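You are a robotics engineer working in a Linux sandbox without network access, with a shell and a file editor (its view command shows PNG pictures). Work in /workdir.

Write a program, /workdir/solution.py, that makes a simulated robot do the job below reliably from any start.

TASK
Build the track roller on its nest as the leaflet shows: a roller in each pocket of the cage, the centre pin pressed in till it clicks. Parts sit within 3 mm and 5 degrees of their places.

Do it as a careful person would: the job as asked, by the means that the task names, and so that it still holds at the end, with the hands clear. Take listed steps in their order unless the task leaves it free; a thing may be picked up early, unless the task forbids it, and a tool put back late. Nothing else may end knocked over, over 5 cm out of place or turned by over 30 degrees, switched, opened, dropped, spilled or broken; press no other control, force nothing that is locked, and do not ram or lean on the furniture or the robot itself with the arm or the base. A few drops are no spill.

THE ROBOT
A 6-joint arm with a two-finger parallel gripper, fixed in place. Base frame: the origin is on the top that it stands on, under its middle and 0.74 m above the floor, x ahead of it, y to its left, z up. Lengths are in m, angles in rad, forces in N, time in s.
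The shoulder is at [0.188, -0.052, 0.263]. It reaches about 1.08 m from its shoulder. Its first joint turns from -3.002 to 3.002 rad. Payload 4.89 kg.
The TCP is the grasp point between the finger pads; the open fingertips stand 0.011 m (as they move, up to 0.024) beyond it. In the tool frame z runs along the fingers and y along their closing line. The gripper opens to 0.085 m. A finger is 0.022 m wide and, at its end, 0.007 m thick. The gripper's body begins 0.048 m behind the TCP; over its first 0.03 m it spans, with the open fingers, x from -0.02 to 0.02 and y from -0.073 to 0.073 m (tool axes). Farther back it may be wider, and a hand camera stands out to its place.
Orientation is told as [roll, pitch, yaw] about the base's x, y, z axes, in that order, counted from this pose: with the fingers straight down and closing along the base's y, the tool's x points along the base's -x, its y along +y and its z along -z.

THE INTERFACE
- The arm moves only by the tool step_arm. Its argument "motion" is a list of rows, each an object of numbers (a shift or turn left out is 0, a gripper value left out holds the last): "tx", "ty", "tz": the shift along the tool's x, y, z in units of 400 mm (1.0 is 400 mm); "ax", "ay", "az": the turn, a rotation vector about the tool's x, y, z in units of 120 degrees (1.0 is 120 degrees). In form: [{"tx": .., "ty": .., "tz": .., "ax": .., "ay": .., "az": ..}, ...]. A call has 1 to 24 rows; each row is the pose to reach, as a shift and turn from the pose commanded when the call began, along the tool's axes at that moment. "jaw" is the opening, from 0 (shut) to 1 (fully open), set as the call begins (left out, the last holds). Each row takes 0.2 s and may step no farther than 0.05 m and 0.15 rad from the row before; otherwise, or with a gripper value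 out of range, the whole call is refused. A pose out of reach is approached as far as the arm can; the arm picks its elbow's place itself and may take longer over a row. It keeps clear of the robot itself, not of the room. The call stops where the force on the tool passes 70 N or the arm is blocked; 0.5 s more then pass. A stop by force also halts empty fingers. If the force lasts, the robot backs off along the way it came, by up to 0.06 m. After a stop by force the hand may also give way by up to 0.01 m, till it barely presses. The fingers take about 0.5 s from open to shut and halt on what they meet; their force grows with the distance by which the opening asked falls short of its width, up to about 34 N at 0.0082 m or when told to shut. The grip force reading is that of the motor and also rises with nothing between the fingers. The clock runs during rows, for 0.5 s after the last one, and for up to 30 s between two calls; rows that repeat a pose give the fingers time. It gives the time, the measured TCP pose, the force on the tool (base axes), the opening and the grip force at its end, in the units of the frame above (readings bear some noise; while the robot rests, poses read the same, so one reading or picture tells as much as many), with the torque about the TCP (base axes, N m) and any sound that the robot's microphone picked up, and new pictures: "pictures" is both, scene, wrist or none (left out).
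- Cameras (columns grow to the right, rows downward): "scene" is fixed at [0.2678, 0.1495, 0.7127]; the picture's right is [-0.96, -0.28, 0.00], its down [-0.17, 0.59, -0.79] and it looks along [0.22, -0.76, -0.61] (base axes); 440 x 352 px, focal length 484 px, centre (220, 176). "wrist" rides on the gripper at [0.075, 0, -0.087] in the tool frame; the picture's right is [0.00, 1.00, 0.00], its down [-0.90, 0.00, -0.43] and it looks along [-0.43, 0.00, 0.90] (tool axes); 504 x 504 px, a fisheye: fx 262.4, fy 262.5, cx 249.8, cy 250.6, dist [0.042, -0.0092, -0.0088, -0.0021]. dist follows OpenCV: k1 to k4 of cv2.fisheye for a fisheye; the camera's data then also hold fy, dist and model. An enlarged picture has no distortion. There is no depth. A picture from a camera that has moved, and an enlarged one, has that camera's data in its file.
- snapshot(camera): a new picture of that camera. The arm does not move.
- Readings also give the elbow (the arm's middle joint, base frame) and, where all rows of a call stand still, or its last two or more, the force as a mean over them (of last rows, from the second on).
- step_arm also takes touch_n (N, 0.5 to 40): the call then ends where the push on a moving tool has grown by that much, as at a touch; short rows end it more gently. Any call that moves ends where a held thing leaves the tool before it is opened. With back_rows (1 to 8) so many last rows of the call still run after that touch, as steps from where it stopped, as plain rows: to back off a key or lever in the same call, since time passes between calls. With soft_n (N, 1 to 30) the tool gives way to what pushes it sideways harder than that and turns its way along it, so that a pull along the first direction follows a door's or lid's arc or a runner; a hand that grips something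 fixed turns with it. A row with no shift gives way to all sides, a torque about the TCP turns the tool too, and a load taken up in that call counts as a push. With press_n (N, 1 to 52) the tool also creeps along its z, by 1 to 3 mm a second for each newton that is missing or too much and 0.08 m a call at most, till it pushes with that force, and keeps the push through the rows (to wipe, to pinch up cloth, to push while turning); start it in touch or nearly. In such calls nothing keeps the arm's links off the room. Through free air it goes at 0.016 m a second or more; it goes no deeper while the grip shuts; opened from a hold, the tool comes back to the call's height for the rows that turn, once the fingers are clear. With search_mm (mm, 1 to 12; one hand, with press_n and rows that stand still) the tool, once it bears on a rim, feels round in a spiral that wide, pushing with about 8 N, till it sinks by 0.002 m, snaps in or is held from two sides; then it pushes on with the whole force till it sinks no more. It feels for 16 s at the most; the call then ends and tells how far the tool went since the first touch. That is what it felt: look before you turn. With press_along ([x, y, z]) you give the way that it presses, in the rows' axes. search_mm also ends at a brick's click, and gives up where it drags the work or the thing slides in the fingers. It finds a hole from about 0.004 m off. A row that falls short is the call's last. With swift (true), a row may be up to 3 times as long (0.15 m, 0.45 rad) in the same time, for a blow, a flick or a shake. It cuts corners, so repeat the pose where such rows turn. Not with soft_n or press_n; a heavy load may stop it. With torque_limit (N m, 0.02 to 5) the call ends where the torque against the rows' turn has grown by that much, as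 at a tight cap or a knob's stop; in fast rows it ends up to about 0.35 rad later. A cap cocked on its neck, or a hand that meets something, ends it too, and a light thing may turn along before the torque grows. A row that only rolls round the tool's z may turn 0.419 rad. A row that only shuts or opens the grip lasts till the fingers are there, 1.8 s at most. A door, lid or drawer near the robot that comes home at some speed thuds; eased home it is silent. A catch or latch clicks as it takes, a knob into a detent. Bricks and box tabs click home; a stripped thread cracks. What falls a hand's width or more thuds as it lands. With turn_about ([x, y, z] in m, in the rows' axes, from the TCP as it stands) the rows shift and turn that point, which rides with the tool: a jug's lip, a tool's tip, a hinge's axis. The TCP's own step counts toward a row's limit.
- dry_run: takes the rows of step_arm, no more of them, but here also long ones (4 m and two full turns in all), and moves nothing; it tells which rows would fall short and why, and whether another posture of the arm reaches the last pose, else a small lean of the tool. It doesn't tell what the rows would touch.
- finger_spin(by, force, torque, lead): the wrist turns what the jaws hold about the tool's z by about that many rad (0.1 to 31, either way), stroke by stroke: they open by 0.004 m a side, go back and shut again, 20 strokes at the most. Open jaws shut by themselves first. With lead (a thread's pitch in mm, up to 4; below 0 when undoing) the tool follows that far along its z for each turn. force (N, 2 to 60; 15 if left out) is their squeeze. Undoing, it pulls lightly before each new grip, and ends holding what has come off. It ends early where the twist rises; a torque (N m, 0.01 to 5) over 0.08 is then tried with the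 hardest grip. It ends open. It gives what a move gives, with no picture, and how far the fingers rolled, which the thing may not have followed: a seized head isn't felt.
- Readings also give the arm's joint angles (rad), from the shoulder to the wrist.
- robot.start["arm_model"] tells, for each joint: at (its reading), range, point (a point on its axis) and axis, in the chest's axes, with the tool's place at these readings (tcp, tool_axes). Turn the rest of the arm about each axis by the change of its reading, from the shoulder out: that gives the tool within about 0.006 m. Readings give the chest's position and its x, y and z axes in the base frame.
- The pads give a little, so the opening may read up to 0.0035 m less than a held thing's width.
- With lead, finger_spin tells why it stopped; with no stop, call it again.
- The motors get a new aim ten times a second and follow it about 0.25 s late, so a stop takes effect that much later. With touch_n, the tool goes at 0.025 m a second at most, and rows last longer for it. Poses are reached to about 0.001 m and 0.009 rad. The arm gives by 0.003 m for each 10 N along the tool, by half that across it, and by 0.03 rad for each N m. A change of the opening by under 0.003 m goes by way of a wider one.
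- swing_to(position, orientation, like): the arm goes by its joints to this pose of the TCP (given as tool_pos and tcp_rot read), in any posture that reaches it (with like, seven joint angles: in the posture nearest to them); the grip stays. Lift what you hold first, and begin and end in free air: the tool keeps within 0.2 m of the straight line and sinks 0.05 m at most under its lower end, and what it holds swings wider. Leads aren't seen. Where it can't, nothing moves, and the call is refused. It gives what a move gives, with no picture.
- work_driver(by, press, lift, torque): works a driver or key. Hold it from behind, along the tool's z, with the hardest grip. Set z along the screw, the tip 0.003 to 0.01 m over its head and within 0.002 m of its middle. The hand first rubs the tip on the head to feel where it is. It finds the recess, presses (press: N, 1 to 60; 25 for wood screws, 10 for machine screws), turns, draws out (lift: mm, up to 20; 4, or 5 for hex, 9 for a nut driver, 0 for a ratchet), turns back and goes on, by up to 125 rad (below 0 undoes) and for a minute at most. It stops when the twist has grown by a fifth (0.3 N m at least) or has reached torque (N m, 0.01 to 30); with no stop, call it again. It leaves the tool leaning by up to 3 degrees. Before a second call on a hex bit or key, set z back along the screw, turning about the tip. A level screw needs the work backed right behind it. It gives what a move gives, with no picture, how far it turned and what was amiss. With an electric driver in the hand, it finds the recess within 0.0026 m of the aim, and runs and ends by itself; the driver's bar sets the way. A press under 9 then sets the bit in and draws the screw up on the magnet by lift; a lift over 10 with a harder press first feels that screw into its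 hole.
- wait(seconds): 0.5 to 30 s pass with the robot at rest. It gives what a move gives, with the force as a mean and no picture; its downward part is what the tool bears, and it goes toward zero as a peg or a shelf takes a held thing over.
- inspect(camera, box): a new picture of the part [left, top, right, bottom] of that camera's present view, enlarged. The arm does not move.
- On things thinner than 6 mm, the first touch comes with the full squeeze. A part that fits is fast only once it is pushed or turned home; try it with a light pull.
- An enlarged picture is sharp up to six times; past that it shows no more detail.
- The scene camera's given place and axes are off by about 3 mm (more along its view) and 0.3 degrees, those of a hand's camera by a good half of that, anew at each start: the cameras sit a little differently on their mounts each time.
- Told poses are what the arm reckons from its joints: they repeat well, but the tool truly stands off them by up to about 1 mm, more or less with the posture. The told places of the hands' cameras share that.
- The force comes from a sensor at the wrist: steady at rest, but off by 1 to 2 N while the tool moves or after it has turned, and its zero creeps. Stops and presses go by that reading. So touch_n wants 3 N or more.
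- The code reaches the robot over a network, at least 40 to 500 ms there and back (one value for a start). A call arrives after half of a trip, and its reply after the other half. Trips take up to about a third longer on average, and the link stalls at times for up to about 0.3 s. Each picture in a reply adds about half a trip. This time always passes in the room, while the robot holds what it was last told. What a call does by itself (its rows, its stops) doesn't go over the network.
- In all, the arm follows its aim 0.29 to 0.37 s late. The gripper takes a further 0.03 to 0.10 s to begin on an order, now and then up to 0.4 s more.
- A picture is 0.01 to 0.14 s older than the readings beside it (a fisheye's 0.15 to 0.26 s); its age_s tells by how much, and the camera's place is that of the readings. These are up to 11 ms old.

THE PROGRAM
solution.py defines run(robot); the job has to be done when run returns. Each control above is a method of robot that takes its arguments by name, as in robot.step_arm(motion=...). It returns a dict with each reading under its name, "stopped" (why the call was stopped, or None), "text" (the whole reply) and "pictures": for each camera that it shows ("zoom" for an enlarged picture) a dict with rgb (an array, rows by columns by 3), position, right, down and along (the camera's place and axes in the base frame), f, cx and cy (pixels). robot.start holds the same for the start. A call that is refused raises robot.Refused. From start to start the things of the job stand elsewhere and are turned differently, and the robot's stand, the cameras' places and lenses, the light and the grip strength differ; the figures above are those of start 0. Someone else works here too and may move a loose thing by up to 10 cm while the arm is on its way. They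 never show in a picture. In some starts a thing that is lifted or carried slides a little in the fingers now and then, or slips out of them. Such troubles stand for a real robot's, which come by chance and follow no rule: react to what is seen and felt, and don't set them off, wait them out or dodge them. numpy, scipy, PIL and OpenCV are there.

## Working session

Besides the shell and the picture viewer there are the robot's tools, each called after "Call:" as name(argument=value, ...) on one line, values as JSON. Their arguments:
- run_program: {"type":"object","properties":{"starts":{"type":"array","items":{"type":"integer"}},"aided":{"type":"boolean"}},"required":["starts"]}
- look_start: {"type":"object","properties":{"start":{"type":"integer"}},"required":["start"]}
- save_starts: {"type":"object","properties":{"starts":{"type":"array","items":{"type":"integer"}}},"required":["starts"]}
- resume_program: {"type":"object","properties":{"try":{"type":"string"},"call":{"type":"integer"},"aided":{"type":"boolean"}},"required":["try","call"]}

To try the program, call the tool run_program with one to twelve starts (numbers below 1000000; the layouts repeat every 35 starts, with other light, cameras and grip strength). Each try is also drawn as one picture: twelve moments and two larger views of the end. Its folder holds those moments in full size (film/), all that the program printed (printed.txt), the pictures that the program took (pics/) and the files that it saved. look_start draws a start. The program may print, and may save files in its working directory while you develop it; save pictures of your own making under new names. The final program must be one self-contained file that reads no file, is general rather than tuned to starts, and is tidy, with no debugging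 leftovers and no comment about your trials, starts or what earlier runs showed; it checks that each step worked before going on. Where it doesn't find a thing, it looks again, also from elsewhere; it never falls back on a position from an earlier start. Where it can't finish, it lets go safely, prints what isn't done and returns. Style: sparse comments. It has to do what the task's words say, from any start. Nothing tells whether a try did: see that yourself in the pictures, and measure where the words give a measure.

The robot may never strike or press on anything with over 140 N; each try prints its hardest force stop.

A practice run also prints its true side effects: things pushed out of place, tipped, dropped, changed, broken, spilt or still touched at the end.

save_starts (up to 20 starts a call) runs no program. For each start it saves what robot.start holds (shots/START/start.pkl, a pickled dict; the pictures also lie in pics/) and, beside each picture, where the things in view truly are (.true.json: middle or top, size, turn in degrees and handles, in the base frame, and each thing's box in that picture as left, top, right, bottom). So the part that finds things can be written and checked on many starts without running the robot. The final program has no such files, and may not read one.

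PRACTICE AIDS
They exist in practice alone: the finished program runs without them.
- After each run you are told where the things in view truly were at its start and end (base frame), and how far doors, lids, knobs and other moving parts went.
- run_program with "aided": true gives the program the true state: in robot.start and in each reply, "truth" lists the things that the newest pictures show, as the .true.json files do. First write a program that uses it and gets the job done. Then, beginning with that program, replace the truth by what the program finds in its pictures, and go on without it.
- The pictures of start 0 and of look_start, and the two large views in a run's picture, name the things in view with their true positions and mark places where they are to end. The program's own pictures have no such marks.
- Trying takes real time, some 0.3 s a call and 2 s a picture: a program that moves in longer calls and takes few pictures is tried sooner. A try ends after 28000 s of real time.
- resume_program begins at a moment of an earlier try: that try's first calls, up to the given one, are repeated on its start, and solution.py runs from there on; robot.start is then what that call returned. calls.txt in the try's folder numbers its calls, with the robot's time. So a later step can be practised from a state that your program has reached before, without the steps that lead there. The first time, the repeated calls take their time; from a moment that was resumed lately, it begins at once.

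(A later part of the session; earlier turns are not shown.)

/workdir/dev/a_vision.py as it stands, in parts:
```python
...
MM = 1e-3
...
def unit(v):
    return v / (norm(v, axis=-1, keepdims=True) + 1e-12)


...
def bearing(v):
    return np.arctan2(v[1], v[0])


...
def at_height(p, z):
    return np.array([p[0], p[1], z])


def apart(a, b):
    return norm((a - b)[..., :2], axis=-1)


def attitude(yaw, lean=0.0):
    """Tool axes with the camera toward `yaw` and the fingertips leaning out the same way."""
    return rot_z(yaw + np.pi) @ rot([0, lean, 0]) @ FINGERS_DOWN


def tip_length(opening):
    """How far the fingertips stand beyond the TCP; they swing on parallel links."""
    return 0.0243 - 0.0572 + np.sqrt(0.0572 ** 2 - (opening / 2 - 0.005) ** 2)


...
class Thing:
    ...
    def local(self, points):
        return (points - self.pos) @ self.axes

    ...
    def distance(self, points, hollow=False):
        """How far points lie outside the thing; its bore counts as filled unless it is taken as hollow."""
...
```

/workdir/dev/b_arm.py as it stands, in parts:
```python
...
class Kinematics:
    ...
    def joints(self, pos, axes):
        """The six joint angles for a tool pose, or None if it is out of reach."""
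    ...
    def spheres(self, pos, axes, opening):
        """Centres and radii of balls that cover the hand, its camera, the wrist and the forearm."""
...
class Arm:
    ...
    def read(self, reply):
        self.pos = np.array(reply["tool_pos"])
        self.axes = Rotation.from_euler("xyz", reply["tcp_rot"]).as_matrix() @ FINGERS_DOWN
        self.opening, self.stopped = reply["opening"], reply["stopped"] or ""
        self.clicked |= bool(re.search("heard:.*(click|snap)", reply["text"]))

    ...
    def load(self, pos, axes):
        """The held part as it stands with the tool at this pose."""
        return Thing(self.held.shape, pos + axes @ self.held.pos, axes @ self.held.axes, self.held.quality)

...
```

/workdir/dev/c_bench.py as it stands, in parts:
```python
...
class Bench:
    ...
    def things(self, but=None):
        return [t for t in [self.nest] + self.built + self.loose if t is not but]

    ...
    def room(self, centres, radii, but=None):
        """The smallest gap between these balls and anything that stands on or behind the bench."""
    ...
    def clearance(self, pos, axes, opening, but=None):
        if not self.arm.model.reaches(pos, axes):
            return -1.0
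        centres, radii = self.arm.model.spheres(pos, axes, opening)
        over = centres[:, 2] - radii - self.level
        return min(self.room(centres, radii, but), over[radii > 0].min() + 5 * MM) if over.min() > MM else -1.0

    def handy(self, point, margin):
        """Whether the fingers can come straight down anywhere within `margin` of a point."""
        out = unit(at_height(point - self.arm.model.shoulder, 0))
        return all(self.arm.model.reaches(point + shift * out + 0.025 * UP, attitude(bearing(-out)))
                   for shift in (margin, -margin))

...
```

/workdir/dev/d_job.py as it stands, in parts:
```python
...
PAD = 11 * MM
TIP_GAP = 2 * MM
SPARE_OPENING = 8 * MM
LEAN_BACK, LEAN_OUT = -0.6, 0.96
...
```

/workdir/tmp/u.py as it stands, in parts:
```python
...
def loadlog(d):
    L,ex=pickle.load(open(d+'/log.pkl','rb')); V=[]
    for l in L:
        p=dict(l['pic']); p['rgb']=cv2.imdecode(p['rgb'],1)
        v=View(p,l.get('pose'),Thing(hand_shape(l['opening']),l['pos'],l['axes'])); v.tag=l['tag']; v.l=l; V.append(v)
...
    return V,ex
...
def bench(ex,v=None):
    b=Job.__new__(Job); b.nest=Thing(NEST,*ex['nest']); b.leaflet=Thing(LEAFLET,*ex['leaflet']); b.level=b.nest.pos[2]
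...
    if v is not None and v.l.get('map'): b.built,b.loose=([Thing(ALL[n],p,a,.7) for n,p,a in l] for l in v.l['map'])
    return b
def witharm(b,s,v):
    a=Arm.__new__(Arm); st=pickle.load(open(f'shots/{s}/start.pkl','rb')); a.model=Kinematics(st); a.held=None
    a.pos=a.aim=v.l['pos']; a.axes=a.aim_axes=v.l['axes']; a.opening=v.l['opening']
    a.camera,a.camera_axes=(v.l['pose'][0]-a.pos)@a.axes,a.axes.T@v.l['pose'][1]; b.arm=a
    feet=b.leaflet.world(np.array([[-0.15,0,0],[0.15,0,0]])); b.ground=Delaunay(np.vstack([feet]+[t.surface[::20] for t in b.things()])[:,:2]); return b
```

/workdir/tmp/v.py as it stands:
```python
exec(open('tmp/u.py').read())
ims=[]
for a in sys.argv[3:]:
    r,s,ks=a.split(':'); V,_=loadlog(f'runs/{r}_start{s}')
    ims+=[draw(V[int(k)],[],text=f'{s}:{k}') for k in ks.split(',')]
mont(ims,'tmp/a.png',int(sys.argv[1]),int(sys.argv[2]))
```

```bash
cd /workdir && cat dev/b_arm.py dev/c_bench.py | head -c 29500
```

```text
# ---------------------------------------------------------------- the arm

class Kinematics:
    """Elbow-up, wrist-down solutions, with link lengths read from the arm's model."""
    LOW = np.array([-2.9, -1.5, 0.25, -1.0, 0.5, -2.93])
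    HIGH = np.array([2.9, 1.9, 2.75, 4.6, 2.65, 2.93])

    def __init__(self, start):
        model = start["arm_model"]
        point, axis, tcp = np.array(model["point"]), np.array(model["axis"]), np.array(model["tcp"])
        self.shoulder = point[0] + start["chest position"]
        self.upper = norm(np.cross(point[3] - point[1], axis[1]))
        self.fore = norm(np.cross(point[4] - point[3], axis[1]))
        self.side = (point[5] - point[0]) @ axis[1]
        self.wrist = (point[5] - point[6]) @ axis[5]
        self.hand = (tcp - point[5]) @ axis[6]

    def joints(self, pos, axes):
        """The six joint angles for a tool pose, or None if it is out of reach."""
        z = axes[:, 2]
        wrist = pos - self.hand * z - self.shoulder
        if norm(wrist[:2]) < 1.3 * self.side:
            return None
        swing = bearing(wrist) - np.arcsin(self.side / norm(wrist[:2]))
        out, left = heading(swing), heading(swing + np.pi / 2)
        link = unit(np.cross(z, left))
        r, h = (wrist - self.wrist * link) @ out, wrist[2] - self.wrist * link[2]
        bend = (r * r + h * h - self.upper ** 2 - self.fore ** 2) / (2 * self.upper * self.fore)
        if abs(bend) > 1:
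            return None
        elbow = np.arccos(bend)
        lift = np.arctan2(r, h) - np.arctan2(self.fore * np.sin(elbow), self.upper + self.fore * bend)
        return np.array([swing, lift, elbow, lift + elbow + np.arctan2(link[2], link @ out),
                         np.arccos(z @ left), np.arctan2(link @ axes[:, 1], -link @ axes[:, 0])])

    def reaches(self, pos, axes):
        q = self.joints(pos, axes)
        return q is not None and (q > self.LOW).all() and (q < self.HIGH).all()

    def chain(self, q):
        """The elbow, the forearm's end, the wrist's two joints, and the tool's pose."""
        out, left = heading(q[0]), heading(q[0] + np.pi / 2)
        elbow = self.shoulder + self.upper * (np.sin(q[1]) * out + np.cos(q[1]) * UP)
        end = elbow + self.fore * (np.sin(q[1] + q[2]) * out + np.cos(q[1] + q[2]) * UP)
        link = np.cos(q[3] - q[1] - q[2]) * out + np.sin(q[3] - q[1] - q[2]) * UP
        z = np.sin(q[4]) * np.cross(left, link) + np.cos(q[4]) * left
        axes = np.array([-link, np.cross(link, z), z]).T @ rot_z(q[5])
        first = end + self.side * left
        second = first + self.wrist * link
        return elbow, end, first, second, second + self.hand * z, axes

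    def spheres(self, pos, axes, opening):
        """Centres and radii of balls that cover the hand, its camera, the wrist and the forearm."""
        half, tip = opening / 2, tip_length(opening)
        finger = [(x, half + y, tip - z, 0) for x in (-0.011, 0, 0.011) for y in (0, 0.008) for z in (0, 0.018, 0.036)]
        finger += [(x, half + 0.014, tip - z, 0) for x in (-0.007, 0, 0.007) for z in (0.002, 0.02)]
        finger += [(0, half + 0.014, tip - 0.048, 0.017), (0, 0.4 * half + 0.036, tip - 0.068, 0.021),
                   (0, 0.055, -0.075, 0.021)]
        body = [(0, 0, -0.09, 0.042), (0, 0, -0.14, 0.045), (0, 0, -0.19, 0.045), (0, 0, -0.28, 0.05),
                (0.08, 0, -0.1, 0.03), (0.05, 0, -0.125, 0.025)]
        balls = np.vstack([finger, np.multiply(finger, [1, -1, 1, 1]), body])
        balls[:, :3] = balls[:, :3] @ axes.T + pos
        elbow, end, first, second = self.chain(self.joints(pos, axes))[:4]
        for a, b, shares, radius in ((elbow, end, np.linspace(0.3, 1, 8), 0.068),
                                     (end, first, np.linspace(-0.25, 1, 5), 0.057),
                                     (first, second, np.linspace(-0.3, 1, 4), 0.052)):
            balls = np.vstack([balls, np.c_[a + np.outer(shares, b - a), np.full(len(shares), radius)]])
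        return balls[:, :3], balls[:, 3]


class Arm:
    """Moves the tool to poses in the base frame and takes pictures."""

    def __init__(self, robot):
        self.robot, self.model = robot, Kinematics(robot.start)
        self.held, self.grip, self.clicked = None, 0.0, False
        self.read(robot.start)
        self.aim, self.aim_axes = self.pos, self.axes
        self.lens = robot.start["pictures"].get("wrist") or robot.snapshot(camera="wrist")["pictures"]["wrist"]
        view = View(self.lens)
        self.camera, self.camera_axes = (view.pos - self.pos) @ self.axes, self.axes.T @ view.axes

    def read(self, reply):
        self.pos = np.array(reply["tool_pos"])
        self.axes = Rotation.from_euler("xyz", reply["tcp_rot"]).as_matrix() @ FINGERS_DOWN
        self.opening, self.stopped = reply["opening"], reply["stopped"] or ""
        self.clicked |= bool(re.search("heard:.*(click|snap)", reply["text"]))

    def follow(self, poses, **options):
        """Runs one row for each pose; tells whether the robot stopped short."""
        for first in range(0, len(poses), 24):
            rows, batch = [], poses[first:first + 24]
            for pos, axes in batch:
                turn = Rotation.from_matrix(self.aim_axes.T @ axes).as_rotvec() / (TURN / 3)
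                values = np.r_[(pos - self.aim) @ self.aim_axes / 0.4, turn].tolist()
                rows.append(dict(zip(("tx", "ty", "tz", "ax", "ay", "az"), values)))
            self.read(self.robot.step_arm(motion=rows, **options))
            way = unit(batch[-1][0] - self.aim)
            self.aim, self.aim_axes = batch[-1]
            if self.stopped:
                self.aim = self.aim + way * ((self.pos - self.aim) @ way)
            if norm(self.pos - self.aim) > 2.5 * MM or norm(self.axes - self.aim_axes) > 0.03:
                self.aim, self.aim_axes = self.pos, self.axes
            if self.held and ("left the tool" in self.stopped or self.opening < 0.3 * self.grip):
                name, self.held = self.held.shape.name, None
                raise Slip(f"the {name} slipped out")
            if self.stopped:
                return True
        return False

    def line(self, pos, axes=None, stride=0.02):
        axes = self.aim_axes if axes is None else axes
        turn = Rotation.from_matrix(axes @ self.aim_axes.T).as_rotvec()
        n = int(max(norm(pos - self.aim) / stride, norm(turn) / 0.12)) + 1
        return [(self.aim + s * (pos - self.aim), rot(s * turn) @ self.aim_axes) for s in np.arange(1, n + 1) / n]

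    def move(self, pos, axes=None, stride=0.02, rest=0, **options):
        poses = self.line(pos, axes, stride)
        return self.follow(poses + poses[-1:] * rest, **options)

    def jaw(self, opening):
        self.move(self.aim, rest=1, jaw=float(np.clip(opening / FULL_OPENING, 0, 1)))

    def shut_on(self, width):
        """Grips a part. The fingertips sink as they shut, so a wide part is first felt for."""
        if width > 0.04:
            self.jaw(width - 6 * MM)
            if self.opening < width - 4.8 * MM:
                return False
        if self.move(self.aim, rest=2, jaw=0.0):
            self.jaw(0)
        return self.opening < width + 2 * MM

    def feel(self, z, stride=MM, force=5):
        """Goes straight down to height z or to a touch; tells whether it touched."""
        return self.move(at_height(self.aim, z), stride=stride, touch_n=force)

    def settle(self, pos, axes, point):
        """Comes in afresh till a point of the tool stands true, as the joints stick on small corrections."""
        bias = np.zeros(3)
        for attempt in range(8):
            path = np.array([[3, 0, 5], [3, 0, 5], [1.5, 0, 4], [0, 0, 3], [0, 0, 1.5], [0, 0, 0]]) * MM
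            self.follow([(pos + bias + step, axes) for step in path])
            error = at_height(self.pos + self.axes @ point - pos - axes @ point, 0)
            if norm(error) < (0.2 + 0.03 * attempt) * MM:
                break
            bias -= error * (0.5 if attempt else 0.9)
        note("settle", attempt, error * 1e3, bias * 1e3)

    def hold(self, part):
        """Notes how a part sits in the fingers."""
        self.held = Thing(part.shape, (part.pos - self.pos) @ self.axes, self.axes.T @ part.axes, part.quality)
        self.grip = self.opening

    def load(self, pos, axes):
        """The held part as it stands with the tool at this pose."""
        return Thing(self.held.shape, pos + axes @ self.held.pos, axes @ self.held.axes, self.held.quality)

    def rise(self, height):
        self.move(self.aim + height * UP, stride=0.006)

    def rise_clear(self):
        self.rise(max(0.025, SAFE_HEIGHT + tip_length(0) - self.aim[2]))

    def release(self):
        self.held = None
        self.jaw(self.opening + 0.009)
        self.rise_clear()

    def route(self, pos, axes, height, stride=0.04):
        """Rows that rise to `height`, swing over by the joints and come down; None if out of reach."""
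        ends = [(at_height(p, max(p[2], height)), a) for p, a in ((self.aim, self.aim_axes), (pos, axes))]
        start, goal = (self.model.joints(*end) for end in ends)
        if start is None or goal is None:
            return None
        fine = [self.model.chain(start + s * (goal - start))[4:] for s in np.linspace(0, 1, 13)]
        n = int(12 * max(max(norm(a[0] - b[0]) / stride, norm(a[1] - b[1]) / 0.19) for a, b in zip(fine, fine[1:]))) + 1
        poses = [self.model.chain(start + s * (goal - start))[4:] for s in np.r_[(np.arange(n) + 0.5) / n, 1]]
        rise, fall = (np.linspace(a, b, int(np.ceil(norm(a - b) / 0.025)) + 1)[1:]
                      for a, b in ((self.aim, ends[0][0]), (ends[1][0], pos)))
        return [(p, self.aim_axes) for p in rise] + poses + [(p, axes) for p in fall]

    def camera_pose(self):
        return self.pos + self.axes @ self.camera, self.axes @ self.camera_axes

    def view(self, picture):
        return View(picture, self.camera_pose(), Thing(hand_shape(self.opening), self.pos, self.axes))

    def look(self):
        return self.view(self.robot.snapshot(camera="wrist")["pictures"]["wrist"])

    def zoom(self, point, radius):
        """An enlarged picture of what lies within `radius` of a point."""
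        lens = View(self.lens, self.camera_pose())
        x, y, z = (point - lens.pos) @ lens.axes
        spread = np.array([-1, 1]) * max(0.15, np.arctan(radius / norm([x, y, z])))
        across, down = (np.tan(np.clip(np.arctan2(s, z) + spread, -1, 1)) for s in (x, y))
        corners = lens.project(np.stack(np.meshgrid(across, down, [1.0]), -1)[:, :, 0] @ lens.axes.T + lens.pos)
        low = np.clip([corners[:, 0, 0].max(), corners[0, :, 1].max()], 0, lens.size - 40)
        high = np.clip([corners[:, 1, 0].min(), corners[1, :, 1].min()], low + 40, lens.size)
        reply = self.robot.inspect(camera="wrist", box=np.r_[low, high].astype(int).tolist())
        return self.view(reply["pictures"]["zoom"])


# ---------------------------------------------------------------- the bench

RESTING_TILTS = {ROLLER: (0, 1.0, np.pi / 2), PIN: (0, 1.15, 1.43, 1.7), INNER: (0, 0.35, 0.7, 1.1, np.pi / 2)}
RED, DARKEST_TOP = (1, 0, 0), {ROLLER: -0.22, PIN: -0.6}


def lacking(things):
    """The kinds of part, in the leaflet's order, of which these things hold too few."""
    shapes = [thing.shape for thing in things]
    return [shape for shape in dict.fromkeys(PARTS) if shapes.count(shape) < PARTS.count(shape)]


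class Bench:
    """Knows where things stand and takes the hand between them."""

    def __init__(self, robot):
        self.robot, self.arm = robot, Arm(robot)
        self.nest = self.leaflet = self.bench_tone = self.ground = None
        self.level, self.vain_searches = 0.0, 0
        self.loose, self.built, self.phantoms, self.checked = [], [], [], []

    def things(self, but=None):
        return [t for t in [self.nest] + self.built + self.loose if t is not but]

    def missing(self):
        return lacking(self.things())

    def stack(self):
        return max(thing.top[2] for thing in [self.nest] + self.built)

    def headroom(self):
        """The height up to which a part may reach that is not where it is thought to be."""
        strays = self.missing() if self.ground and not self.arm.held else []
        return max([self.level + PIN.height] + [self.stack() + shape.height for shape in strays])

    def surplus(self):
        """The least certain part of a kind of which there seem to be too many."""
        known = [thing.shape for thing in self.things()]
        extra = [t for t in self.loose if known.count(t.shape) > PARTS.count(t.shape) > 0
                 and all(apart(t.middle, place) > 3 * MM for place in self.checked)]
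        return min(extra, key=lambda thing: thing.quality, default=None)

    def room(self, centres, radii, but=None):
        """The smallest gap between these balls and anything that stands on or behind the bench."""
        wall = self.nest.local(self.leaflet.pos)[1] + 0.19
        gap = min(0.03, (self.leaflet.distance(centres) - radii).min() - 0.008,
                  (wall - self.nest.local(centres)[:, 1] - radii).min())
        for thing in self.things(but):
            near = norm(centres - thing.middle, axis=1) - radii < thing.shape.radius + thing.shape.height / 2 + gap
            if near.any():
                gap = min(gap, (thing.distance(centres[near]) - radii[near]).min())
        return gap

    def clearance(self, pos, axes, opening, but=None):
        if not self.arm.model.reaches(pos, axes):
            return -1.0
        centres, radii = self.arm.model.spheres(pos, axes, opening)
        over = centres[:, 2] - radii - self.level
        return min(self.room(centres, radii, but), over[radii > 0].min() + 5 * MM) if over.min() > MM else -1.0

    def handy(self, point, margin):
        """Whether the fingers can come straight down anywhere within `margin` of a point."""
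        out = unit(at_height(point - self.arm.model.shoulder, 0))
        return all(self.arm.model.reaches(point + shift * out + 0.025 * UP, attitude(bearing(-out)))
                   for shift in (margin, -margin))

    def effort(self, pos, axes):
        """How far the joints have to turn to reach a pose."""
        model = self.arm.model
        return np.abs(model.joints(pos, axes) - model.joints(self.arm.aim, self.arm.aim_axes)).max()

    def plan(self, pos, axes, opening, stride=0.04):
        """Rows for the lowest clear route to a pose, or None."""
        arm, headroom, best = self.arm, self.headroom(), (MM, None)

        def gap(p, a):
            centres, radii = arm.model.spheres(p, a, opening)
            load = arm.load(p, a).surface[::4] if arm.held else [p + a[:, 2] * tip_length(0)]
            centres, radii = np.vstack([centres, load]), np.r_[radii, np.zeros(len(load))]
            return min(self.room(centres, radii), (centres[:, 2] - radii).min() - headroom)

        for height in min(pos[2], arm.aim[2]) + np.r_[np.arange(0, 0.12, 0.01), np.arange(0.12, 0.4, 0.04)]:
            poses = arm.route(pos, axes, height, stride)
            if poses is None:
                break
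            worst = min(gap(p, a) for p, a in poses
                        if p[2] > height - 1e-4 or min(apart(p, pos), apart(p, arm.aim)) > 1e-4)
            if worst > best[0] + MM:
                best = worst, poses + [(pos, axes)]
            if worst > 0.0065:
                break
        return best[1]

    def travel(self, pos, axes, stride=0.04, **options):
        """Goes to a pose, directly or else by way of the open air nearer to the arm's base."""
        arm, opening = self.arm, max(self.arm.opening, options.get("jaw", 0) * FULL_OPENING)
        for end in (arm.aim, pos, None):
            poses = self.plan(pos, axes, opening, stride)
            arrives = poses is not None
            if not arrives and end is not None:
                out = unit(at_height(end - arm.model.shoulder, 0))
                poses = self.plan(at_height(arm.model.shoulder + 0.45 * out, 0.3), attitude(bearing(-out)), opening)
            if poses is None:
                break
            if arm.follow(poses, **options):
                arm.rise(0.02)
                raise Mishap("the arm was stopped on its way")
            if arrives:
                return
        raise Mishap("there is no clear way for the arm")

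    def spots(self, spacing):
        """Places among the parts, where the bench is sure to be, and how far each is from the nearest thing."""
        line = np.arange(-0.45, 0.45, spacing)
        spots = self.nest.world(np.stack(np.meshgrid(line, line, [0.0]), -1).reshape(-1, 3))
        spots = spots[self.ground.find_simplex(spots[:, :2]) >= 0]
        return spots, np.min([t.distance(spots + 5 * MM * UP) for t in self.things() + [self.leaflet]], 0)

    def carry(self, pos, axes):
        """Takes the held part slowly to a pose, over bare bench as far as one bend allows."""
        arm, margin = self.arm, self.arm.held.shape.radius + 0.008
        bends = np.vstack([(arm.aim + pos) / 2, self.spots(0.025)[0]])
        cost = np.r_[0, np.full(len(bends) - 1, 0.03)]
        for end in (arm.aim, pos):
            path = np.linspace(end, bends, 24)[1:].reshape(-1, 3) * [1, 1, 0] + (self.level + 5 * MM) * UP
            hazard = 1 + 4 * np.any([t.distance(path) < margin for t in self.things()], 0)
            hazard += 10 * (apart(path, self.nest.pos) < OUTER.radius + margin)
            cost += hazard.reshape(23, -1).mean(0) * apart(bends, end)
        bend = at_height(bends[cost.argmin()], pos[2])
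        halfway = arm.model.chain((arm.model.joints(pos, axes) + arm.model.joints(arm.aim, arm.aim_axes)) / 2)[5]
        if cost.argmin() and self.clearance(bend, halfway, arm.opening) > 0.008:
            self.travel(bend, halfway, 0.02)
        self.travel(pos, axes, 0.02)

    def vantage(self, point, distance, yaw, slant):
        """A clear pose from which the camera looks at a point, as nearly as it can `slant` off the plumb line."""
        arm, options = self.arm, []
        for lean, angle in sorted(product(np.arange(0, 0.9, 0.2), np.arange(-0.2, 0.7, 0.2)),
                                  key=lambda pair: abs(abs(pair[1] - pair[0]) - slant) + 0.7 * pair[0]):
            for turn in wrap(np.arange(24) * TURN / 24):
                axes = attitude(turn + (bearing(arm.aim_axes[:, 0]) if yaw is None else yaw), lean)
                pos = point - distance * axes @ [-np.sin(angle), 0, np.cos(angle)] - axes @ arm.camera
                pos[2] = max(pos[2], self.headroom() + 0.007 + tip_length(0))
                if arm.model.reaches(pos + 0.02 * UP, axes) and arm.model.reaches(pos, axes):
                    options.append((self.effort(pos, axes) if yaw is None else abs(turn), pos, axes))
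            for _, pos, axes in sorted(options, key=lambda option: option[0]):
                if self.clearance(pos, axes, FULL_OPENING) > 0.008:
                    return pos, axes
            options.clear()
        raise Mishap("there is no place to look from")

    def look_at(self, point, radius, yaw=None, slant=0.0):
        self.travel(*self.vantage(point, max(0.15, 1.85 * radius), yaw, slant), jaw=1.0)
        return self.arm.zoom(point, radius)

    def looks_right(self, view, thing):
        """Whether a thing is in view and on this bench, and no shadow, bore or piece of brass."""
        crown = at_height(thing.middle, thing.surface[:, 2].max())
        spot, rim = crown + circle(2.5 * MM), crown + circle(thing.shape.radius + 0.007)
        if view.tone(spot, RED) - view.tone(rim, RED) < DARKEST_TOP.get(thing.shape, -np.inf):
            return False
        if thing.shape is ROLLER and view.tone(spot) > 0.4:
            return False
        ground = np.vstack([thing.pos + circle(thing.shape.radius + gap) for gap in (0.01, 0.02, 0.03, 0.04)])
        return view.shows(thing) and view.tone(ground) < self.bench_tone + 0.5

    def rest(self, view, thing, supports=()):
        """Lets a thing sink along the line of sight till it lies on the bench or on one of the supports."""
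        ray = (view.pos - thing.middle) / (view.pos - thing.middle)[2]
        thing = thing.moved((self.level - thing.surface[:, 2].min()) * ray)
        lift = max([t.surface[:, 2].max() - self.level for t in supports], default=0.0)
        for step in (4 * MM, 0.7 * MM):
            while lift > 0 and not any(thing.moved((lift - step) * ray).overlaps(t, 0.4 * MM, True) for t in supports):
                lift -= step
        return thing.moved(max(lift, 0) * ray)

    def refit(self, view, guess):
        """Fits a thing that may lie aslant, or on something else."""
        near = [t for t in self.things() if apart(t.middle, guess.middle) < t.shape.radius + guess.shape.size]
        fits = []
        for supports in ([], near) if near else ([],):
            thing = guess
            for span in (3 * MM, 1.5 * MM, MM):
                thing = refine(view, self.rest(view, thing, supports), span, turns=thing.axes.T[:2])
            fits.append(thing)
            if guess.tilt < 0.01:
                fits.append(refine(view, self.rest(view, guess, supports), 3 * MM))
        return max(fits, key=lambda fit: fit.quality + self.plausible(fit, 3 * MM))

    def stands(self, thing):
        return thing.tilt < 0.01 and thing.pos[2] < self.level + MM

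    def observe(self, view, centre, span):
        """Brings the map of loose things up to date around a point."""
        found = []
        for thing in self.loose:
            if apart(thing.middle, centre) < span and view.shows(thing):
                thing = refine(view, thing, 2 * MM)
            if thing.quality > (0.5 if self.stands(thing) else thing.shape.chance):
                found.append(thing)
        for shape in [*dict.fromkeys(PARTS), RACK, BLOCK]:
            turns = np.arange(6) * shape.period / 6 if shape is CAGE else (0.0,)
            for guess in scan(view, Thing(shape, at_height(centre, self.level), self.nest.axes), span, turns):
                thing = refine(view, guess, 1.5 * MM)
                if thing.quality > max(0.53, shape.chance + 0.08) and self.looks_right(view, thing):
                    found.append(thing)
        self.loose = []
        for thing in sorted(found, key=lambda t: -t.evidence * (1 if self.stands(t) else 3)):
            if self.plausible(thing):
                self.loose.append(thing)

    def plausible(self, thing, depth=MM):
        """Whether there is room for a thing, and it has not been reached for in vain too often."""
        tries = [t for t in self.phantoms
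                 if t.shape is thing.shape and norm(t.middle - thing.middle) < 5 * MM and abs(t.tilt - thing.tilt) < 0.3]
        if len(tries) > 4 or sum(t.quality < 0.6 for t in tries) > 1:
            return False
        return not any(thing.overlaps(other, depth) for other in self.things() + [self.leaflet])

    def spot_fallen(self, view, shape, centre, span, *seeds):
        """Fits, best first, of a part that lies on its side, aslant or on something else to unexplained edges."""
        view.ignore(self.things())
        view.blank(self.leaflet.surface)
        places = [(at_height(centre, self.level + 5 * MM), span)]
        if apart(centre, self.nest.pos) < span + 0.035:
            places += [(at_height(self.nest.pos, self.stack() - depth), 0.035) for depth in (0.0, 0.01)]
        guesses = []
        for (place, reach), tilt in product(places, RESTING_TILTS.get(shape, (0, 0.2, 0.4, 0.6))):
            for way in np.linspace(0, TURN, int(28 * np.sin(tilt)) + 1, endpoint=False):
                for spin in np.arange(4) * TURN / 32 if shape is CAGE else (0.0,):
                    guess = Thing(shape, place, rot(heading(way) * tilt) @ rot_z(spin))
                    guess = guess.moved(place - at_height(guess.middle, guess.surface[:, 2].min()))
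                    guesses.append(search(view, guess, reach, MM + shape.size / 22))
        fits = [self.refit(view, guess) for guess in [*seeds, *best_first(guesses)[:24]]]
        fits = [t for t in fits if t.quality > shape.chance and self.looks_right(view, t) and self.plausible(t, 3 * MM)]
        note("fallen", shape.name, span, *[x for t in sorted(fits, key=lambda t: -t.evidence)[:2] for x in (t.middle, t.tilt, t.quality)])
        return sorted(fits, key=lambda t: -t.evidence)

    def examine(self, guess):
        """Measures, from aside and from above, a part that does not simply stand on the bench."""
        side, top = (self.look_at(guess.middle, guess.shape.radius + 0.045, slant=slant) for slant in (0.6, 0.0))
        seeds = self.spot_fallen(top, guess.shape, guess.middle, 0.015, guess)[:3] + [guess]
        fits = []
        for thing in seeds + [seeds[0].upright()] * bool(seeds[0].tilt < 0.5):
            thing = refine(side, thing, 0.012, [unit(top.pos - thing.middle)])
            for span in (3 * MM, 1.5 * MM):
                thing = refine([side, top], thing, span, SPACE, thing.axes.T[:2])
            lying = 1.43 if thing.shape is PIN else np.pi / 2
            if thing.tilt < 1.2 * MM / thing.shape.radius:
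                thing = thing.upright()
            elif abs(thing.tilt - lying) < 0.35 and self.room(thing.surface, np.zeros(len(thing.surface))) > 2 * MM:
                thing = thing.moved(turn=rot(unit(np.cross(UP, thing.axes[:, 2])) * (lying - thing.tilt)))
                thing = self.rest(top, thing)
            if thing.surface[:, 2].min() < self.level + 3 * MM:
                thing = self.rest(top, thing)
            thing = refine(top, thing)
            thing.quality = (thing.quality + refine(side, thing, others=self.things()).quality) / 2
            thing.quality *= self.looks_right(top, thing) and self.plausible(thing, 3 * MM)
            fits.append(thing)
        note("examine", guess.shape.name, *[x for t in fits for x in (t.middle, "%.2f %.2f" % (t.tilt, t.quality))])
        return max(fits, key=lambda fit: fit.quality)

    def look_around(self, point, radius, yaw=None):
        view = self.look_at(point, radius, yaw)
        self.observe(view, point, radius)
        return view

    def survey(self):
        for x, y in ((-0.24, -0.12), (0, -0.12), (0.26, -0.12), (0.26, 0.08), (0, 0.08), (-0.24, 0.08)):
            with suppress(Mishap):
                self.look_around(self.nest.world(np.array([x, y, 0])), 0.17)
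        feet = self.leaflet.world(np.array([[-0.15, 0, 0], [0.15, 0, 0]]))
        self.ground = Delaunay(np.vstack([feet] + [thing.surface[::20] for thing in self.things()])[:, :2])
        note(" ".join("%s %.2f" % (t.shape.name[:3], t.quality) for t in self.loose))

    def seek(self, hint):
        """Looks for what is missing, first near the hint and then ever farther from it."""
        grid = np.stack(np.meshgrid(np.arange(-0.31, 0.43, 0.14), np.arange(-0.2, 0.3, 0.14), [0.0]), -1)
        grid = self.nest.world(grid.reshape(-1, 3))
        hint, doubtful = at_height(hint, self.level), []
        for point, radius in [(hint, 0.13)] + [(p, 0.11) for p in grid[np.argsort(apart(grid, hint))]]:
            with suppress(Mishap):
                view = self.look_around(point, radius)
                for shape in self.missing():
                    for fit in map(self.examine, self.spot_fallen(view, shape, point, radius)[:1]):
                        if fit.quality > shape.chance + 0.1:
                            self.loose.append(fit)
                        elif fit.quality > shape.chance and apart(fit.middle, hint) < 0.13:
                            doubtful.append(fit)
            if not self.missing():
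                return
        doubtful = [thing for thing in doubtful if thing.shape in self.missing()]
        self.vain_searches += 1
        if not doubtful and self.vain_searches > 1 or self.vain_searches > 3:
            raise GiveUp("cannot find the " + " or the ".join(shape.name for shape in self.missing()))
        self.loose += sorted(doubtful, key=lambda thing: thing.shape.chance - thing.quality)[:1]

    def find_nest(self):
        arm = self.arm
        for attempt in range(3):
            scene = View(self.robot.snapshot(camera="scene")["pictures"]["scene"])
            for hint in nest_hints(scene if attempt != 1 else arm.look()):
                out = at_height(hint - arm.model.shoulder, 0)
                pos = at_height(arm.model.shoulder + unit(out) * np.clip(norm(out) - 0.05, 0.4, 0.7), 0.33)
                arm.follow(arm.route(pos, attitude(bearing(-out)), 0.36), jaw=1.0)
                arm.move(arm.aim)
                nest = locate(arm.zoom(hint, 0.11), Thing(NEST, at_height(hint, 0)), 0.035)
                if nest.quality > 0.45:
                    return nest
        raise GiveUp("the nest is not in sight")

    def find_leaflet(self):
        """Finds the leaflet behind either long side of the nest and turns the nest's y toward it."""
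        views = [self.arm.look(), View(self.robot.snapshot(camera="scene")["pictures"]["scene"])]
        found = []
        for nest in (self.nest, self.nest.moved(turn=rot_z(np.pi))):
            guess = Thing(LEAFLET, nest.world(np.array([0, 0.2, 0])), nest.axes)
            for view in views:
                leaflet = search(view, guess, 0.16, 0.008, np.arange(-0.44, 0.45, 0.04))
                leaflet = search(view, leaflet, 0.012, 0.003, np.arange(-0.03, 0.031, 0.01))
                found.append((sum(search(v, leaflet, 0.008, 0.004).quality for v in views), leaflet, nest))
        _, sel
```

Call:
resume_program(try="022_start0", call=40, aided=true)

```text
start 0: the program ran to its end; ended at 169 s after 45 calls; force stops 0; side effects: none; picture: runs/023_start0/film.png
truly, at the start (base frame, m): stepped side plate middle [0.403, -0.756, 0.005], turned -64.0 degrees; roller cage middle [0.335, -0.403, 0.005], turned 64.0 degrees; inner ring middle [0.646, -0.594, 0.01], turned 57.0 degrees; outer ring middle [0.468, -0.56, 0.011], turned 67.0 degrees; flat side plate middle [0.242, -0.465, 0.004], turned -33.0 degrees; bearing roller middle [0.404, -0.581, 0.009], turned -65.0 degrees; bearing roller middle [0.556, -0.687, 0.009], turned 177.0 degrees; bearing roller middle [0.552, -0.597, 0.009], turned -97.0 degrees; bearing roller middle [0.375, -0.694, 0.009], turned 166.0 degrees; bearing roller middle [0.307, -0.569, 0.009], turned -20.0 degrees; centre pin middle [0.332, -0.664, 0.022], turned 113.0 degrees; leaflet middle [0.208, -0.801, 0.133], turned 136.0 degrees
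truly, at the end (base frame, m): stepped side plate middle [0.403, -0.756, 0.005], turned -64.0 degrees; inner ring middle [0.646, -0.594, 0.01], turned 57.0 degrees; outer ring middle [0.468, -0.56, 0.011], turned 67.0 degrees; flat side plate middle [0.242, -0.465, 0.004], turned -33.0 degrees; bearing roller middle [0.556, -0.687, 0.009], turned 177.0 degrees; bearing roller middle [0.447, -0.847, 0.009], turned 152.0 degrees; bearing roller middle [0.682, -0.89, 0.005], turned -121.0 degrees; bearing roller middle [0.552, -0.597, 0.009], turned -97.0 degrees; bearing roller middle [0.523, -0.873, 0.009], turned -31.0 degrees; belt pulley middle [0.745, -0.981, 0.007], turned 135.0 degrees; spacer sleeve middle [0.798, -0.943, 0.006], turned 135.0 degrees; nylon roller middle [0.74, -1.054, 0.01], turned 135.0 degrees; spacer sleeve middle [0.832, -0.977, 0.006], turned 135.0 degrees; rubber roller middle [0.805, -1.031, 0.01], turned 135.0 degrees; end cap middle [0.699, -1.119, 0.007], turned 135.0 degrees; spacer sleeve middle [0.866, -1.01, 0.006], turned 135.0 degrees
```

```bash
cd /workdir && cut -c1-260 runs/023_start0/notes.txt | head -60; cat dev/x9.py dev/hook.py; ls runs/023_start0/pics | head -40
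```

```text
100 p0 fallen roller 0.1300 [0.682 -0.890 0.005] 1.5861 0.7283 [0.682 -0.890 0.006] 1.4742 0.6971
112 p2 fallen roller 0.0150 [0.683 -0.890 0.005] 1.5766 0.7665 [0.683 -0.890 0.005] 1.5765 0.7660
112 p2 examine roller [0.683 -0.890 0.005] 1.57 0.74 [0.683 -0.890 0.005] 1.57 0.74 [0.683 -0.890 0.005] 1.57 0.74 [0.683 -0.890 0.005] 1.57 0.74
117 p4 fallen roller 0.0150 [0.683 -0.890 0.005] 1.5733 0.7516 [0.683 -0.890 0.005] 1.5728 0.7490
117 p4 examine roller [0.683 -0.890 0.005] 1.57 0.76 [0.683 -0.890 0.005] 1.57 0.76 [0.683 -0.890 0.005] 1.57 0.75 [0.683 -0.890 0.005] 1.57 0.76
117 p4 MISHAP there is no way to take the roller
123 p6 fallen roller 0.0150 [0.683 -0.890 0.005] 1.5737 0.7545 [0.683 -0.890 0.005] 1.5747 0.7494
123 p6 examine roller [0.683 -0.890 0.005] 1.57 0.75 [0.683 -0.890 0.005] 1.57 0.74 [0.683 -0.890 0.005] 1.57 0.74 [0.683 -0.890 0.005] 1.57 0.74
123 p6 MISHAP there is no way to take the roller
129 p8 fallen roller 0.0150 [0.683 -0.889 0.005] 1.5733 0.7674 [0.683 -0.889 0.005] 1.5735 0.7669
129 p8 examine roller [0.683 -0.889 0.005] 1.57 0.75 [0.683 -0.889 0.005] 1.57 0.75 [0.683 -0.889 0.005] 1.57 0.74 [0.683 -0.889 0.005] 1.57 0.74
129 p8 MISHAP there is no way to take the roller
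135 p10 fallen roller 0.0150 [0.682 -0.890 0.005] 1.5774 0.7437 [0.682 -0.890 0.005] 1.5783 0.7391
135 p10 examine roller [0.682 -0.890 0.005] 1.57 0.76 [0.682 -0.890 0.005] 1.57 0.75 [0.682 -0.890 0.005] 1.57 0.67 [0.682 -0.890 0.005] 1.57 0.76
135 p10 MISHAP there is no way to take the roller
140 p12 fallen roller 0.0150 [0.683 -0.890 0.005] 1.5722 0.7708 [0.683 -0.890 0.005] 1.5709 0.7674
140 p12 examine roller [0.683 -0.890 0.005] 1.57 0.75 [0.683 -0.890 0.005] 1.57 0.74 [0.683 -0.890 0.005] 1.57 0.74 [0.683 -0.890 0.005] 1.57 0.74
140 p12 MISHAP there is no way to take the roller
146 p14 fallen roller 0.0150 [0.682 -0.890 0.005] 1.5729 0.7898 [0.682 -0.890 0.005] 1.5740 0.7868
146 p14 examine roller [0.682 -0.890 0.005] 1.57 0.76 [0.682 -0.890 0.005] 1.57 0.77 [0.682 -0.890 0.005] 1.57 0.71 [0.682 -0.890 0.005] 1.57 0.76
146 p14 MISHAP there is no way to take the roller
152 p16 fallen roller 0.0150 [0.683 -0.890 0.005] 1.5710 0.7747 [0.683 -0.890 0.005] 1.5701 0.7747
152 p16 examine roller [0.683 -0.890 0.005] 1.57 0.75 [0.683 -0.889 0.005] 1.57 0.75 [0.683 -0.890 0.005] 1.57 0.74 [0.683 -0.890 0.005] 1.57 0.75
152 p16 MISHAP there is no way to take the roller
158 p18 fallen roller 0.0150 [0.683 -0.890 0.005] 1.5756 0.7577 [0.683 -0.890 0.005] 1.5762 0.7572
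158 p18 examine roller [0.683 -0.890 0.005] 1.57 0.74 [0.683 -0.890 0.005] 1.57 0.74 [0.683 -0.890 0.005] 1.57 0.70 [0.683 -0.890 0.005] 1.57 0.74
158 p18 MISHAP there is no way to take the roller
164 p20 fallen roller 0.0150 [0.682 -0.890 0.005] 1.5708 0.7696 [0.682 -0.890 0.005] 1.5711 0.7654
164 p20 examine roller [0.682 -0.890 0.005] 1.57 0.76 [0.682 -0.890 0.005] 1.57 0.77 [0.682 -0.890 0.005] 1.57 0.75 [0.682 -0.890 0.005] 1.57 0.77
164 p20 MISHAP there is no way to take the roller
def run(robot):
    b = Job(robot); t0 = time.time(); ROBOT.append(robot); arm = b.arm; b.hint = np.array(HINT)
    try:
        for steps in range(10):
            try:
                if arm.held or b.missing() or any(not b.stands(t) for t in b.loose):
                    b.loose.sort(key=b.stands); b.advance()
                else: break
            except Mishap as m:
                note('MISHAP', m)
                if 'slipped' in str(m): b.hint = arm.pos; arm.rise_clear()
    except Exception as e:
        note(traceback.format_exc()); print('FAIL', repr(e))
    try: b.withdraw(); b.arm.look()
    except Exception as e: print(repr(e))
    save_log(nest=(b.nest.pos, b.nest.axes), leaflet=(b.leaflet.pos, b.leaflet.axes))
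import pickle, time, inspect, traceback
np.set_printoptions(precision=4, suppress=True, linewidth=200, legacy='1.25')
LOG, NOTES, CLOCK = [], [], [0]
_view, _read = Arm.view, Arm.read
def _logged_view(self, picture):
    v = _view(self, picture)
    p = dict(picture); p['rgb'] = cv2.imencode('.png', picture['rgb'])[1]
    LOG.append(dict(pic=p, pose=self.camera_pose(), pos=self.pos, axes=self.axes, opening=self.opening, map=[[(t.shape.name, t.pos, t.axes) for t in l] for l in (JOB[0].built, JOB[0].loose)] if JOB else None, tag='/'.join(f.function for f in inspect.stack(0)[2:5])))
    return v
def _logged_read(self, reply):
    _read(self, reply); CLOCK[0] = reply['clock']
    if reply['stopped'] and 'as much as was asked' not in reply['stopped']: note('STOP', reply['stopped'], self.pos, self.opening)
    for l in reply['text'].splitlines():
        if 'sound' in l.lower() or 'heard' in l.lower(): note('SOUND', l)
Arm.view, Arm.read = _logged_view, _logged_read
def _fmt(a):
    if isinstance(a, np.ndarray): return '[' + ' '.join('%.3g' % x if abs(x) < 1 and abs(a).max() < 1.1 and 0 else '%.3f' % x for x in a.ravel()) + ']'
    return '%.4f' % a if isinstance(a, float) else str(a)
def note(*a):
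    NOTES.append('%.0f p%d ' % (CLOCK[0], len(LOG) - 1) + ' '.join(_fmt(x) for x in a))
def save_log(**extra):
    pickle.dump((LOG, extra), open('log.pkl', 'wb')); open('notes.txt', 'w').write('\n'.join(NOTES) + '\n')
ROBOT, JOB = [], []
_init = Job.__init__
def _logged_init(self, robot):
    _init(self, robot); JOB.append(self)
Job.__init__ = _logged_init
def tell(name):
    r = ROBOT[0].snapshot(camera='wrist')
    T = r.get('truth') or []
    T = T.get('things', T) if isinstance(T, dict) else T
    c = np.array(r['pictures']['wrist']['position'])
    T = sorted((t for t in T if t['name'].endswith(name)), key=lambda t: norm(c - t['centre']))
    note('TRUTH', [{k: v for k, v in t.items() if k not in ('box', 'name')} for t in T[:2]])
054_zoom.json
054_zoom.png
055_wrist.json
055_wrist.png
058_zoom.json
058_zoom.png
061_zoom.json
061_zoom.png
063_zoom.json
063_zoom.png
066_zoom.json
066_zoom.png
068_zoom.json
068_zoom.png
070_zoom.json
070_zoom.png
073_zoom.json
073_zoom.png
075_zoom.json
075_zoom.png
078_zoom.json
078_zoom.png
080_zoom.json
080_zoom.png
082_zoom.json
082_zoom.png
085_zoom.json
085_zoom.png
087_zoom.json
087_zoom.png
089_zoom.json
089_zoom.png
092_zoom.json
092_zoom.png
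094_zoom.json
094_zoom.png
096_zoom.json
096_zoom.png
099_zoom.json
099_zoom.png
```

```bash
cd /workdir && cat tmp/u.py && cat > tmp/t20.py <<'E'
exec(open('tmp/u.py').read())
V,ex=loadlog('runs/023_start0'); v=V[4]; b=witharm(bench(ex,V[5]),0,v)
b=witharm(bench(ex,V[-1]),0,v)
part=[t for t in b.loose if t.tilt>.5][0]; print(part.middle, b.handy(part.pos,0), apart(part.middle,b.arm.model.shoulder))
self=b
arm, surface, out = self.arm, part.surface, unit(at_height(part.middle - self.arm.model.shoulder, 0))
axes, narrowest = attitude(bearing(out), LEAN_OUT), 1.4 * part.shape.radius - 0.008
print(axes, out)
near = surface[(surface - part.middle) @ out < 0]
across = (near - part.middle) @ axes[:, 1]
pos = at_height(part.middle, self.level + TIP_GAP)
pos += axes @ [PAD, (across.min() + across.max()) / 2, -tip_length(narrowest)]
print(pos)
while arm.model.joints(pos + 0.5 * MM * out, axes) is None and (part.middle - pos) @ out < 0.1:
    pos -= 0.5 * MM * out
back, opening = pos - 0.04 * out, np.ptp(across) + SPARE_OPENING
print(pos, arm.model.joints(pos,axes), arm.model.joints(back,axes), self.clearance(back,axes,opening,but=part),opening)
c,r=arm.model.spheres(back,axes,opening); o=c[:,2]-r-b.level; print(np.sort(o)[:10], o.argmin(), r[o.argmin()], self.room(c,r,part))
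print(tip_length(0),tip_length(narrowest),tip_length(opening))
E
python3 tmp/t20.py; sed -n 1,140p dev/a_vision.py
```

```text
import sys,json,glob,pickle,time; sys.path[:0]=['dev','tmp']
exec(''.join(open(f).read() for f in sorted(glob.glob('dev/[a-d]_*.py'))))
from mo import mont
np.set_printoptions(precision=4,suppress=True,linewidth=200)
def loadpic(f):
    p=json.load(open(f[:-4]+'.json')); p['rgb']=cv2.imread(f)[:,:,::-1].copy(); return p
def draw(view,things,k=1,others=(),text=None):
    im=cv2.resize(view.image[:,:,::-1].astype(np.uint8),None,fx=k,fy=k,interpolation=cv2.INTER_CUBIC)
    for t in things:
        P,_=t.outline(view,[o for o in others if o is not t])
        for u,v in (view.project(t.world(P))+.5)*k-.5: cv2.circle(im,(int(u*16),int(v*16)),14,(0,0,255),-1,cv2.LINE_AA,4)
    cv2.putText(im,text or ' '.join('%.2f'%t.quality for t in things),(3,22),0,.7,(0,255,255),2)
    return im
def truth(i):
    T={}
    for j in (i%35,i%35+35,i%35+70):
      for c in('scene','wrist'):
        try:
          for t in json.load(open(f'shots/{j}/pics/000_{c}.true.json'))['things']:
            if 'centre' in t and 'size' in t and not any(norm(np.subtract(k[1],t['centre']))<.004 for k in T): T[(t['name'],tuple(t['centre']))]=t
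        except FileNotFoundError: pass
    return list(T.values())
SH={'bearing roller':ROLLER,'centre pin':PIN,'flat side plate':FLAT,'inner ring':INNER,'outer ring':OUTER,'roller cage':CAGE,'stepped side plate':STEPPED}
def loadlog(d):
    L,ex=pickle.load(open(d+'/log.pkl','rb')); V=[]
    for l in L:
        p=dict(l['pic']); p['rgb']=cv2.imdecode(p['rgb'],1)
        v=View(p,l.get('pose'),Thing(hand_shape(l['opening']),l['pos'],l['axes'])); v.tag=l['tag']; v.l=l; V.append(v)
    n=Thing(NEST,*ex['nest']); v=next((v for v in V if 'measure_nest' in v.tag),V[0]); a=n.pos+.06*heading(np.arange(60)*TURN/60); ex['warm']=v.tone(a[~n.hides(a,v.pos,2*MM)])
    return V,ex
def note(*a): print(*[np.round(x,3) if isinstance(x,(float,np.ndarray)) else x for x in a])
ALL={s.name:s for s in PARTS+[RACK,BLOCK]}
def bench(ex,v=None):
    b=Job.__new__(Job); b.nest=Thing(NEST,*ex['nest']); b.leaflet=Thing(LEAFLET,*ex['leaflet']); b.level=b.nest.pos[2]
    b.loose,b.built,b.phantoms,b.checked,b.misses=[],[],[],[],[]; b.bench_tone=ex.get('warm',0)
    if v is not None and v.l.get('map'): b.built,b.loose=([Thing(ALL[n],p,a,.7) for n,p,a in l] for l in v.l['map'])
    return b
def witharm(b,s,v):
    a=Arm.__new__(Arm); st=pickle.load(open(f'shots/{s}/start.pkl','rb')); a.model=Kinematics(st); a.held=None
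    a.pos=a.aim=v.l['pos']; a.axes=a.aim_axes=v.l['axes']; a.opening=v.l['opening']
    a.camera,a.camera_axes=(v.l['pose'][0]-a.pos)@a.axes,a.axes.T@v.l['pose'][1]; b.arm=a
    feet=b.leaflet.world(np.array([[-0.15,0,0],[0.15,0,0]])); b.ground=Delaunay(np.vstack([feet]+[t.surface[::20] for t in b.things()])[:,:2]); return b
[ 0.6824 -0.8895  0.0047] False 1.0855814316743106
[[ 0.3288 -0.8194  0.4696]
 [-0.4699 -0.5732 -0.6712]
 [ 0.8192  0.     -0.5735]] [ 0.5732 -0.8194  0.    ]
[ 0.6719 -0.8805  0.0245]
[ 0.6665 -0.8727  0.0245] [-1.1199  1.761   0.0705  2.7855  1.4403  3.0496] [-1.1277  1.505   0.629   3.0874  1.4339  3.045 ] -1.0 0.017105379124654436
[0.0019 0.0019 0.0019 0.0019 0.0055 0.0063 0.0063 0.0109 0.0109 0.0109] 0 0.0 -0.009454871755966862
0.024081049481384606 0.024034962896273153 0.024189564693328426
"""Builds the track roller on its nest in the order of the leaflet."""
import re
from contextlib import suppress
from itertools import product

import cv2
import numpy as np
from scipy.optimize import least_squares
from scipy.spatial import Delaunay
from scipy.spatial.transform import Rotation

MM = 1e-3
TURN = 2 * np.pi
UP = np.array([0.0, 0.0, 1.0])
FINGERS_DOWN = np.diag([-1.0, 1.0, -1.0])
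FULL_OPENING = 0.085
norm = np.linalg.norm


class Mishap(Exception):
    """A step went wrong and has to be tried again."""


class Slip(Mishap):
    """The held part has left the fingers."""


class GiveUp(Exception):
    """The job cannot go on."""


def unit(v):
    return v / (norm(v, axis=-1, keepdims=True) + 1e-12)


def rot(vector):
    return Rotation.from_rotvec(vector).as_matrix()


def rot_z(angle):
    return rot([0, 0, angle])


def heading(angle):
    return np.stack([np.cos(angle), np.sin(angle), np.zeros_like(angle, float)], -1)


def circle(radius, n=24):
    return radius * heading(np.arange(n) * TURN / n)


def bearing(v):
    return np.arctan2(v[1], v[0])


def wrap(angle, period=TURN):
    return (angle + period / 2) % period - period / 2


def at_height(p, z):
    return np.array([p[0], p[1], z])


def apart(a, b):
    return norm((a - b)[..., :2], axis=-1)


def attitude(yaw, lean=0.0):
    """Tool axes with the camera toward `yaw` and the fingertips leaning out the same way."""
    return rot_z(yaw + np.pi) @ rot([0, lean, 0]) @ FINGERS_DOWN


def tip_length(opening):
    """How far the fingertips stand beyond the TCP; they swing on parallel links."""
    return 0.0243 - 0.0572 + np.sqrt(0.0572 ** 2 - (opening / 2 - 0.005) ** 2)


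# ---------------------------------------------------------------- shapes

class Shape:
    """The edges of a thing and the solids that hide them. Arguments are in mm."""

    def __init__(self, name, radius, height, period=None):
        self.name, self.radius, self.height, self.period = name, radius * MM, height * MM, period
        self.points = self.tangents = self.underside = np.zeros((0, 3))
        self.tubes, self.walls, self.boxes = [], [], []
        self.size = np.hypot(self.radius, self.height / 2)
        self.chance = 0.3 + 1 / radius  # the quality of fit that mere clutter can reach

    def edge(self, points, tangents):
        self.points = np.vstack([self.points, points * MM])
        self.tangents = np.vstack([self.tangents, np.broadcast_to(tangents, points.shape)])
        return self

    def arc(self, r, z, at=(0, 0), span=(0, TURN)):
        n = max(4, int((span[1] - span[0]) * (3 + 0.4 * r)))
        a = span[0] + (np.arange(n) + 0.5) / n * (span[1] - span[0])
        return self.edge(at_height(at, z) + r * heading(a), heading(a + np.pi / 2))

    def lines(self, corners, spacing):
        for a, b in zip(np.array(corners[:-1], float), np.array(corners[1:], float)):
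            n = max(2, int(norm(b - a) / spacing))
            self.edge(a + np.outer((np.arange(n) + 0.5) / n, b - a), unit(b - a))
        return self

    def solid(self, inner, outer, low, high, at=(0, 0)):
        self.tubes.append(np.array([at[0], at[1], inner or -9, outer, low, high]) * MM)
        return self

    def ring(self, inner, outer, low, high, bevel, bore_bevel=0.0, at=(0, 0), foot=None):
        foot = bevel if foot is None else foot
        self.arc(outer - bevel, high, at).arc(outer, high - bevel, at).arc(outer, low + foot, at)
        if inner:
            self.arc(inner + bore_bevel, high, at).arc(inner, high - bore_bevel, at)
        for r in np.linspace(inner + bore_bevel, outer - bevel, int((outer - inner) / 5) + 2):
            self.underside = np.vstack([self.underside, (at_height(at, low) + circle(r, int(r) + 2)) * MM])
        self.walls.append(np.array([at[0], at[1], outer, low + foot, high - bevel]) * MM)
        self.solid(inner + bore_bevel, outer - bevel, low, high, at)
        return self.solid(inner, outer, low + foot, high - max(bevel, bore_bevel), at)

    def block(self, x, y, high):
        self.boxes.append(np.array([[-x, -y, 0], [x, y, high]]) * MM)
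        return self.lines([(-x, -y, high), (x, -y, high), (x, y, high), (-x, y, high), (-x, -y, high)], 3)


PITCH, POCKET = 20.1, 5.35


def cage_shape():
    cage = Shape("roller cage", 24.5, 10, TURN / 8).ring(14.9, 24.4, 0, 2.5, 0.3, 0.7)
    for a in np.arange(8) * TURN / 8:
        turn, centre = rot_z(a + TURN / 16), PITCH * heading(a)
        cage.arc(POCKET, 10, centre, (a + 0.95, a + 2.5)).arc(POCKET, 10, centre, (a - 2.5, a - 0.95))
        cage.lines(np.array([(23.2, -5, 10), (24.2, 0, 10), (23.2, 5, 10)]) @ turn.T, 1.5)
        cage.lines(np.array([(15.7, -3, 10), (15.7, 3, 10)]) @ turn.T, 1.5)
        for x, y, r in ((18.1, 0, 2.3), (21.2, 0, 2.9), (22.4, 2.6, 1.1), (22.4, -2.6, 1.1)):
            cage.solid(0, r, 2.5, 10, turn @ [x, y, 0])
    return cage
```

```bash
cd /workdir && cat >> tmp/t20.py <<'E'
st=pickle.load(open('shots/0/start.pkl','rb')); print(st['arm_model']['range'])
for t in b.things(part)+[b.leaflet]:
    d=t.distance(c)-r
    if d.min()<.02: print(t.shape.name,t.pos,d.min(),d.argmin(),c[d.argmin()],r[d.argmin()])
wall = self.nest.local(self.leaflet.pos)[1] + 0.19
print((wall - self.nest.local(c)[:, 1] - r).min())
E
python3 tmp/t20.py | tail -8; python3 tmp/v.py 3 500 023:0:0,1,2
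```

```text
nest [ 0.4655 -0.6659 -0.0003] -0.000486743306482032 73 [ 0.4976 -0.6095  0.0572] 0.052
rack [ 0.6423 -0.7512 -0.0003] 0.008522097451894481 46 [ 0.6617 -0.8265  0.0164] 0.0
outer ring [ 0.4679 -0.5594 -0.0003] -0.0062434354803445336 73 [ 0.4976 -0.6095  0.0572] 0.052
centre pin [ 0.3319 -0.6643 -0.0003] -0.009454871755966862 67 [ 0.384  -0.6826  0.0817] 0.068
block [ 0.5502 -0.8146 -0.0003] 0.013124299912171653 25 [ 0.5907 -0.8331  0.0496] 0.021
roller [ 0.3748 -0.6938 -0.0003] -0.0031735794839373582 67 [ 0.384  -0.6826  0.0817] 0.068
roller [ 0.5524 -0.5966 -0.0003] 0.0131817541520357 73 [ 0.4976 -0.6095  0.0572] 0.052
0.21618287664121727
```

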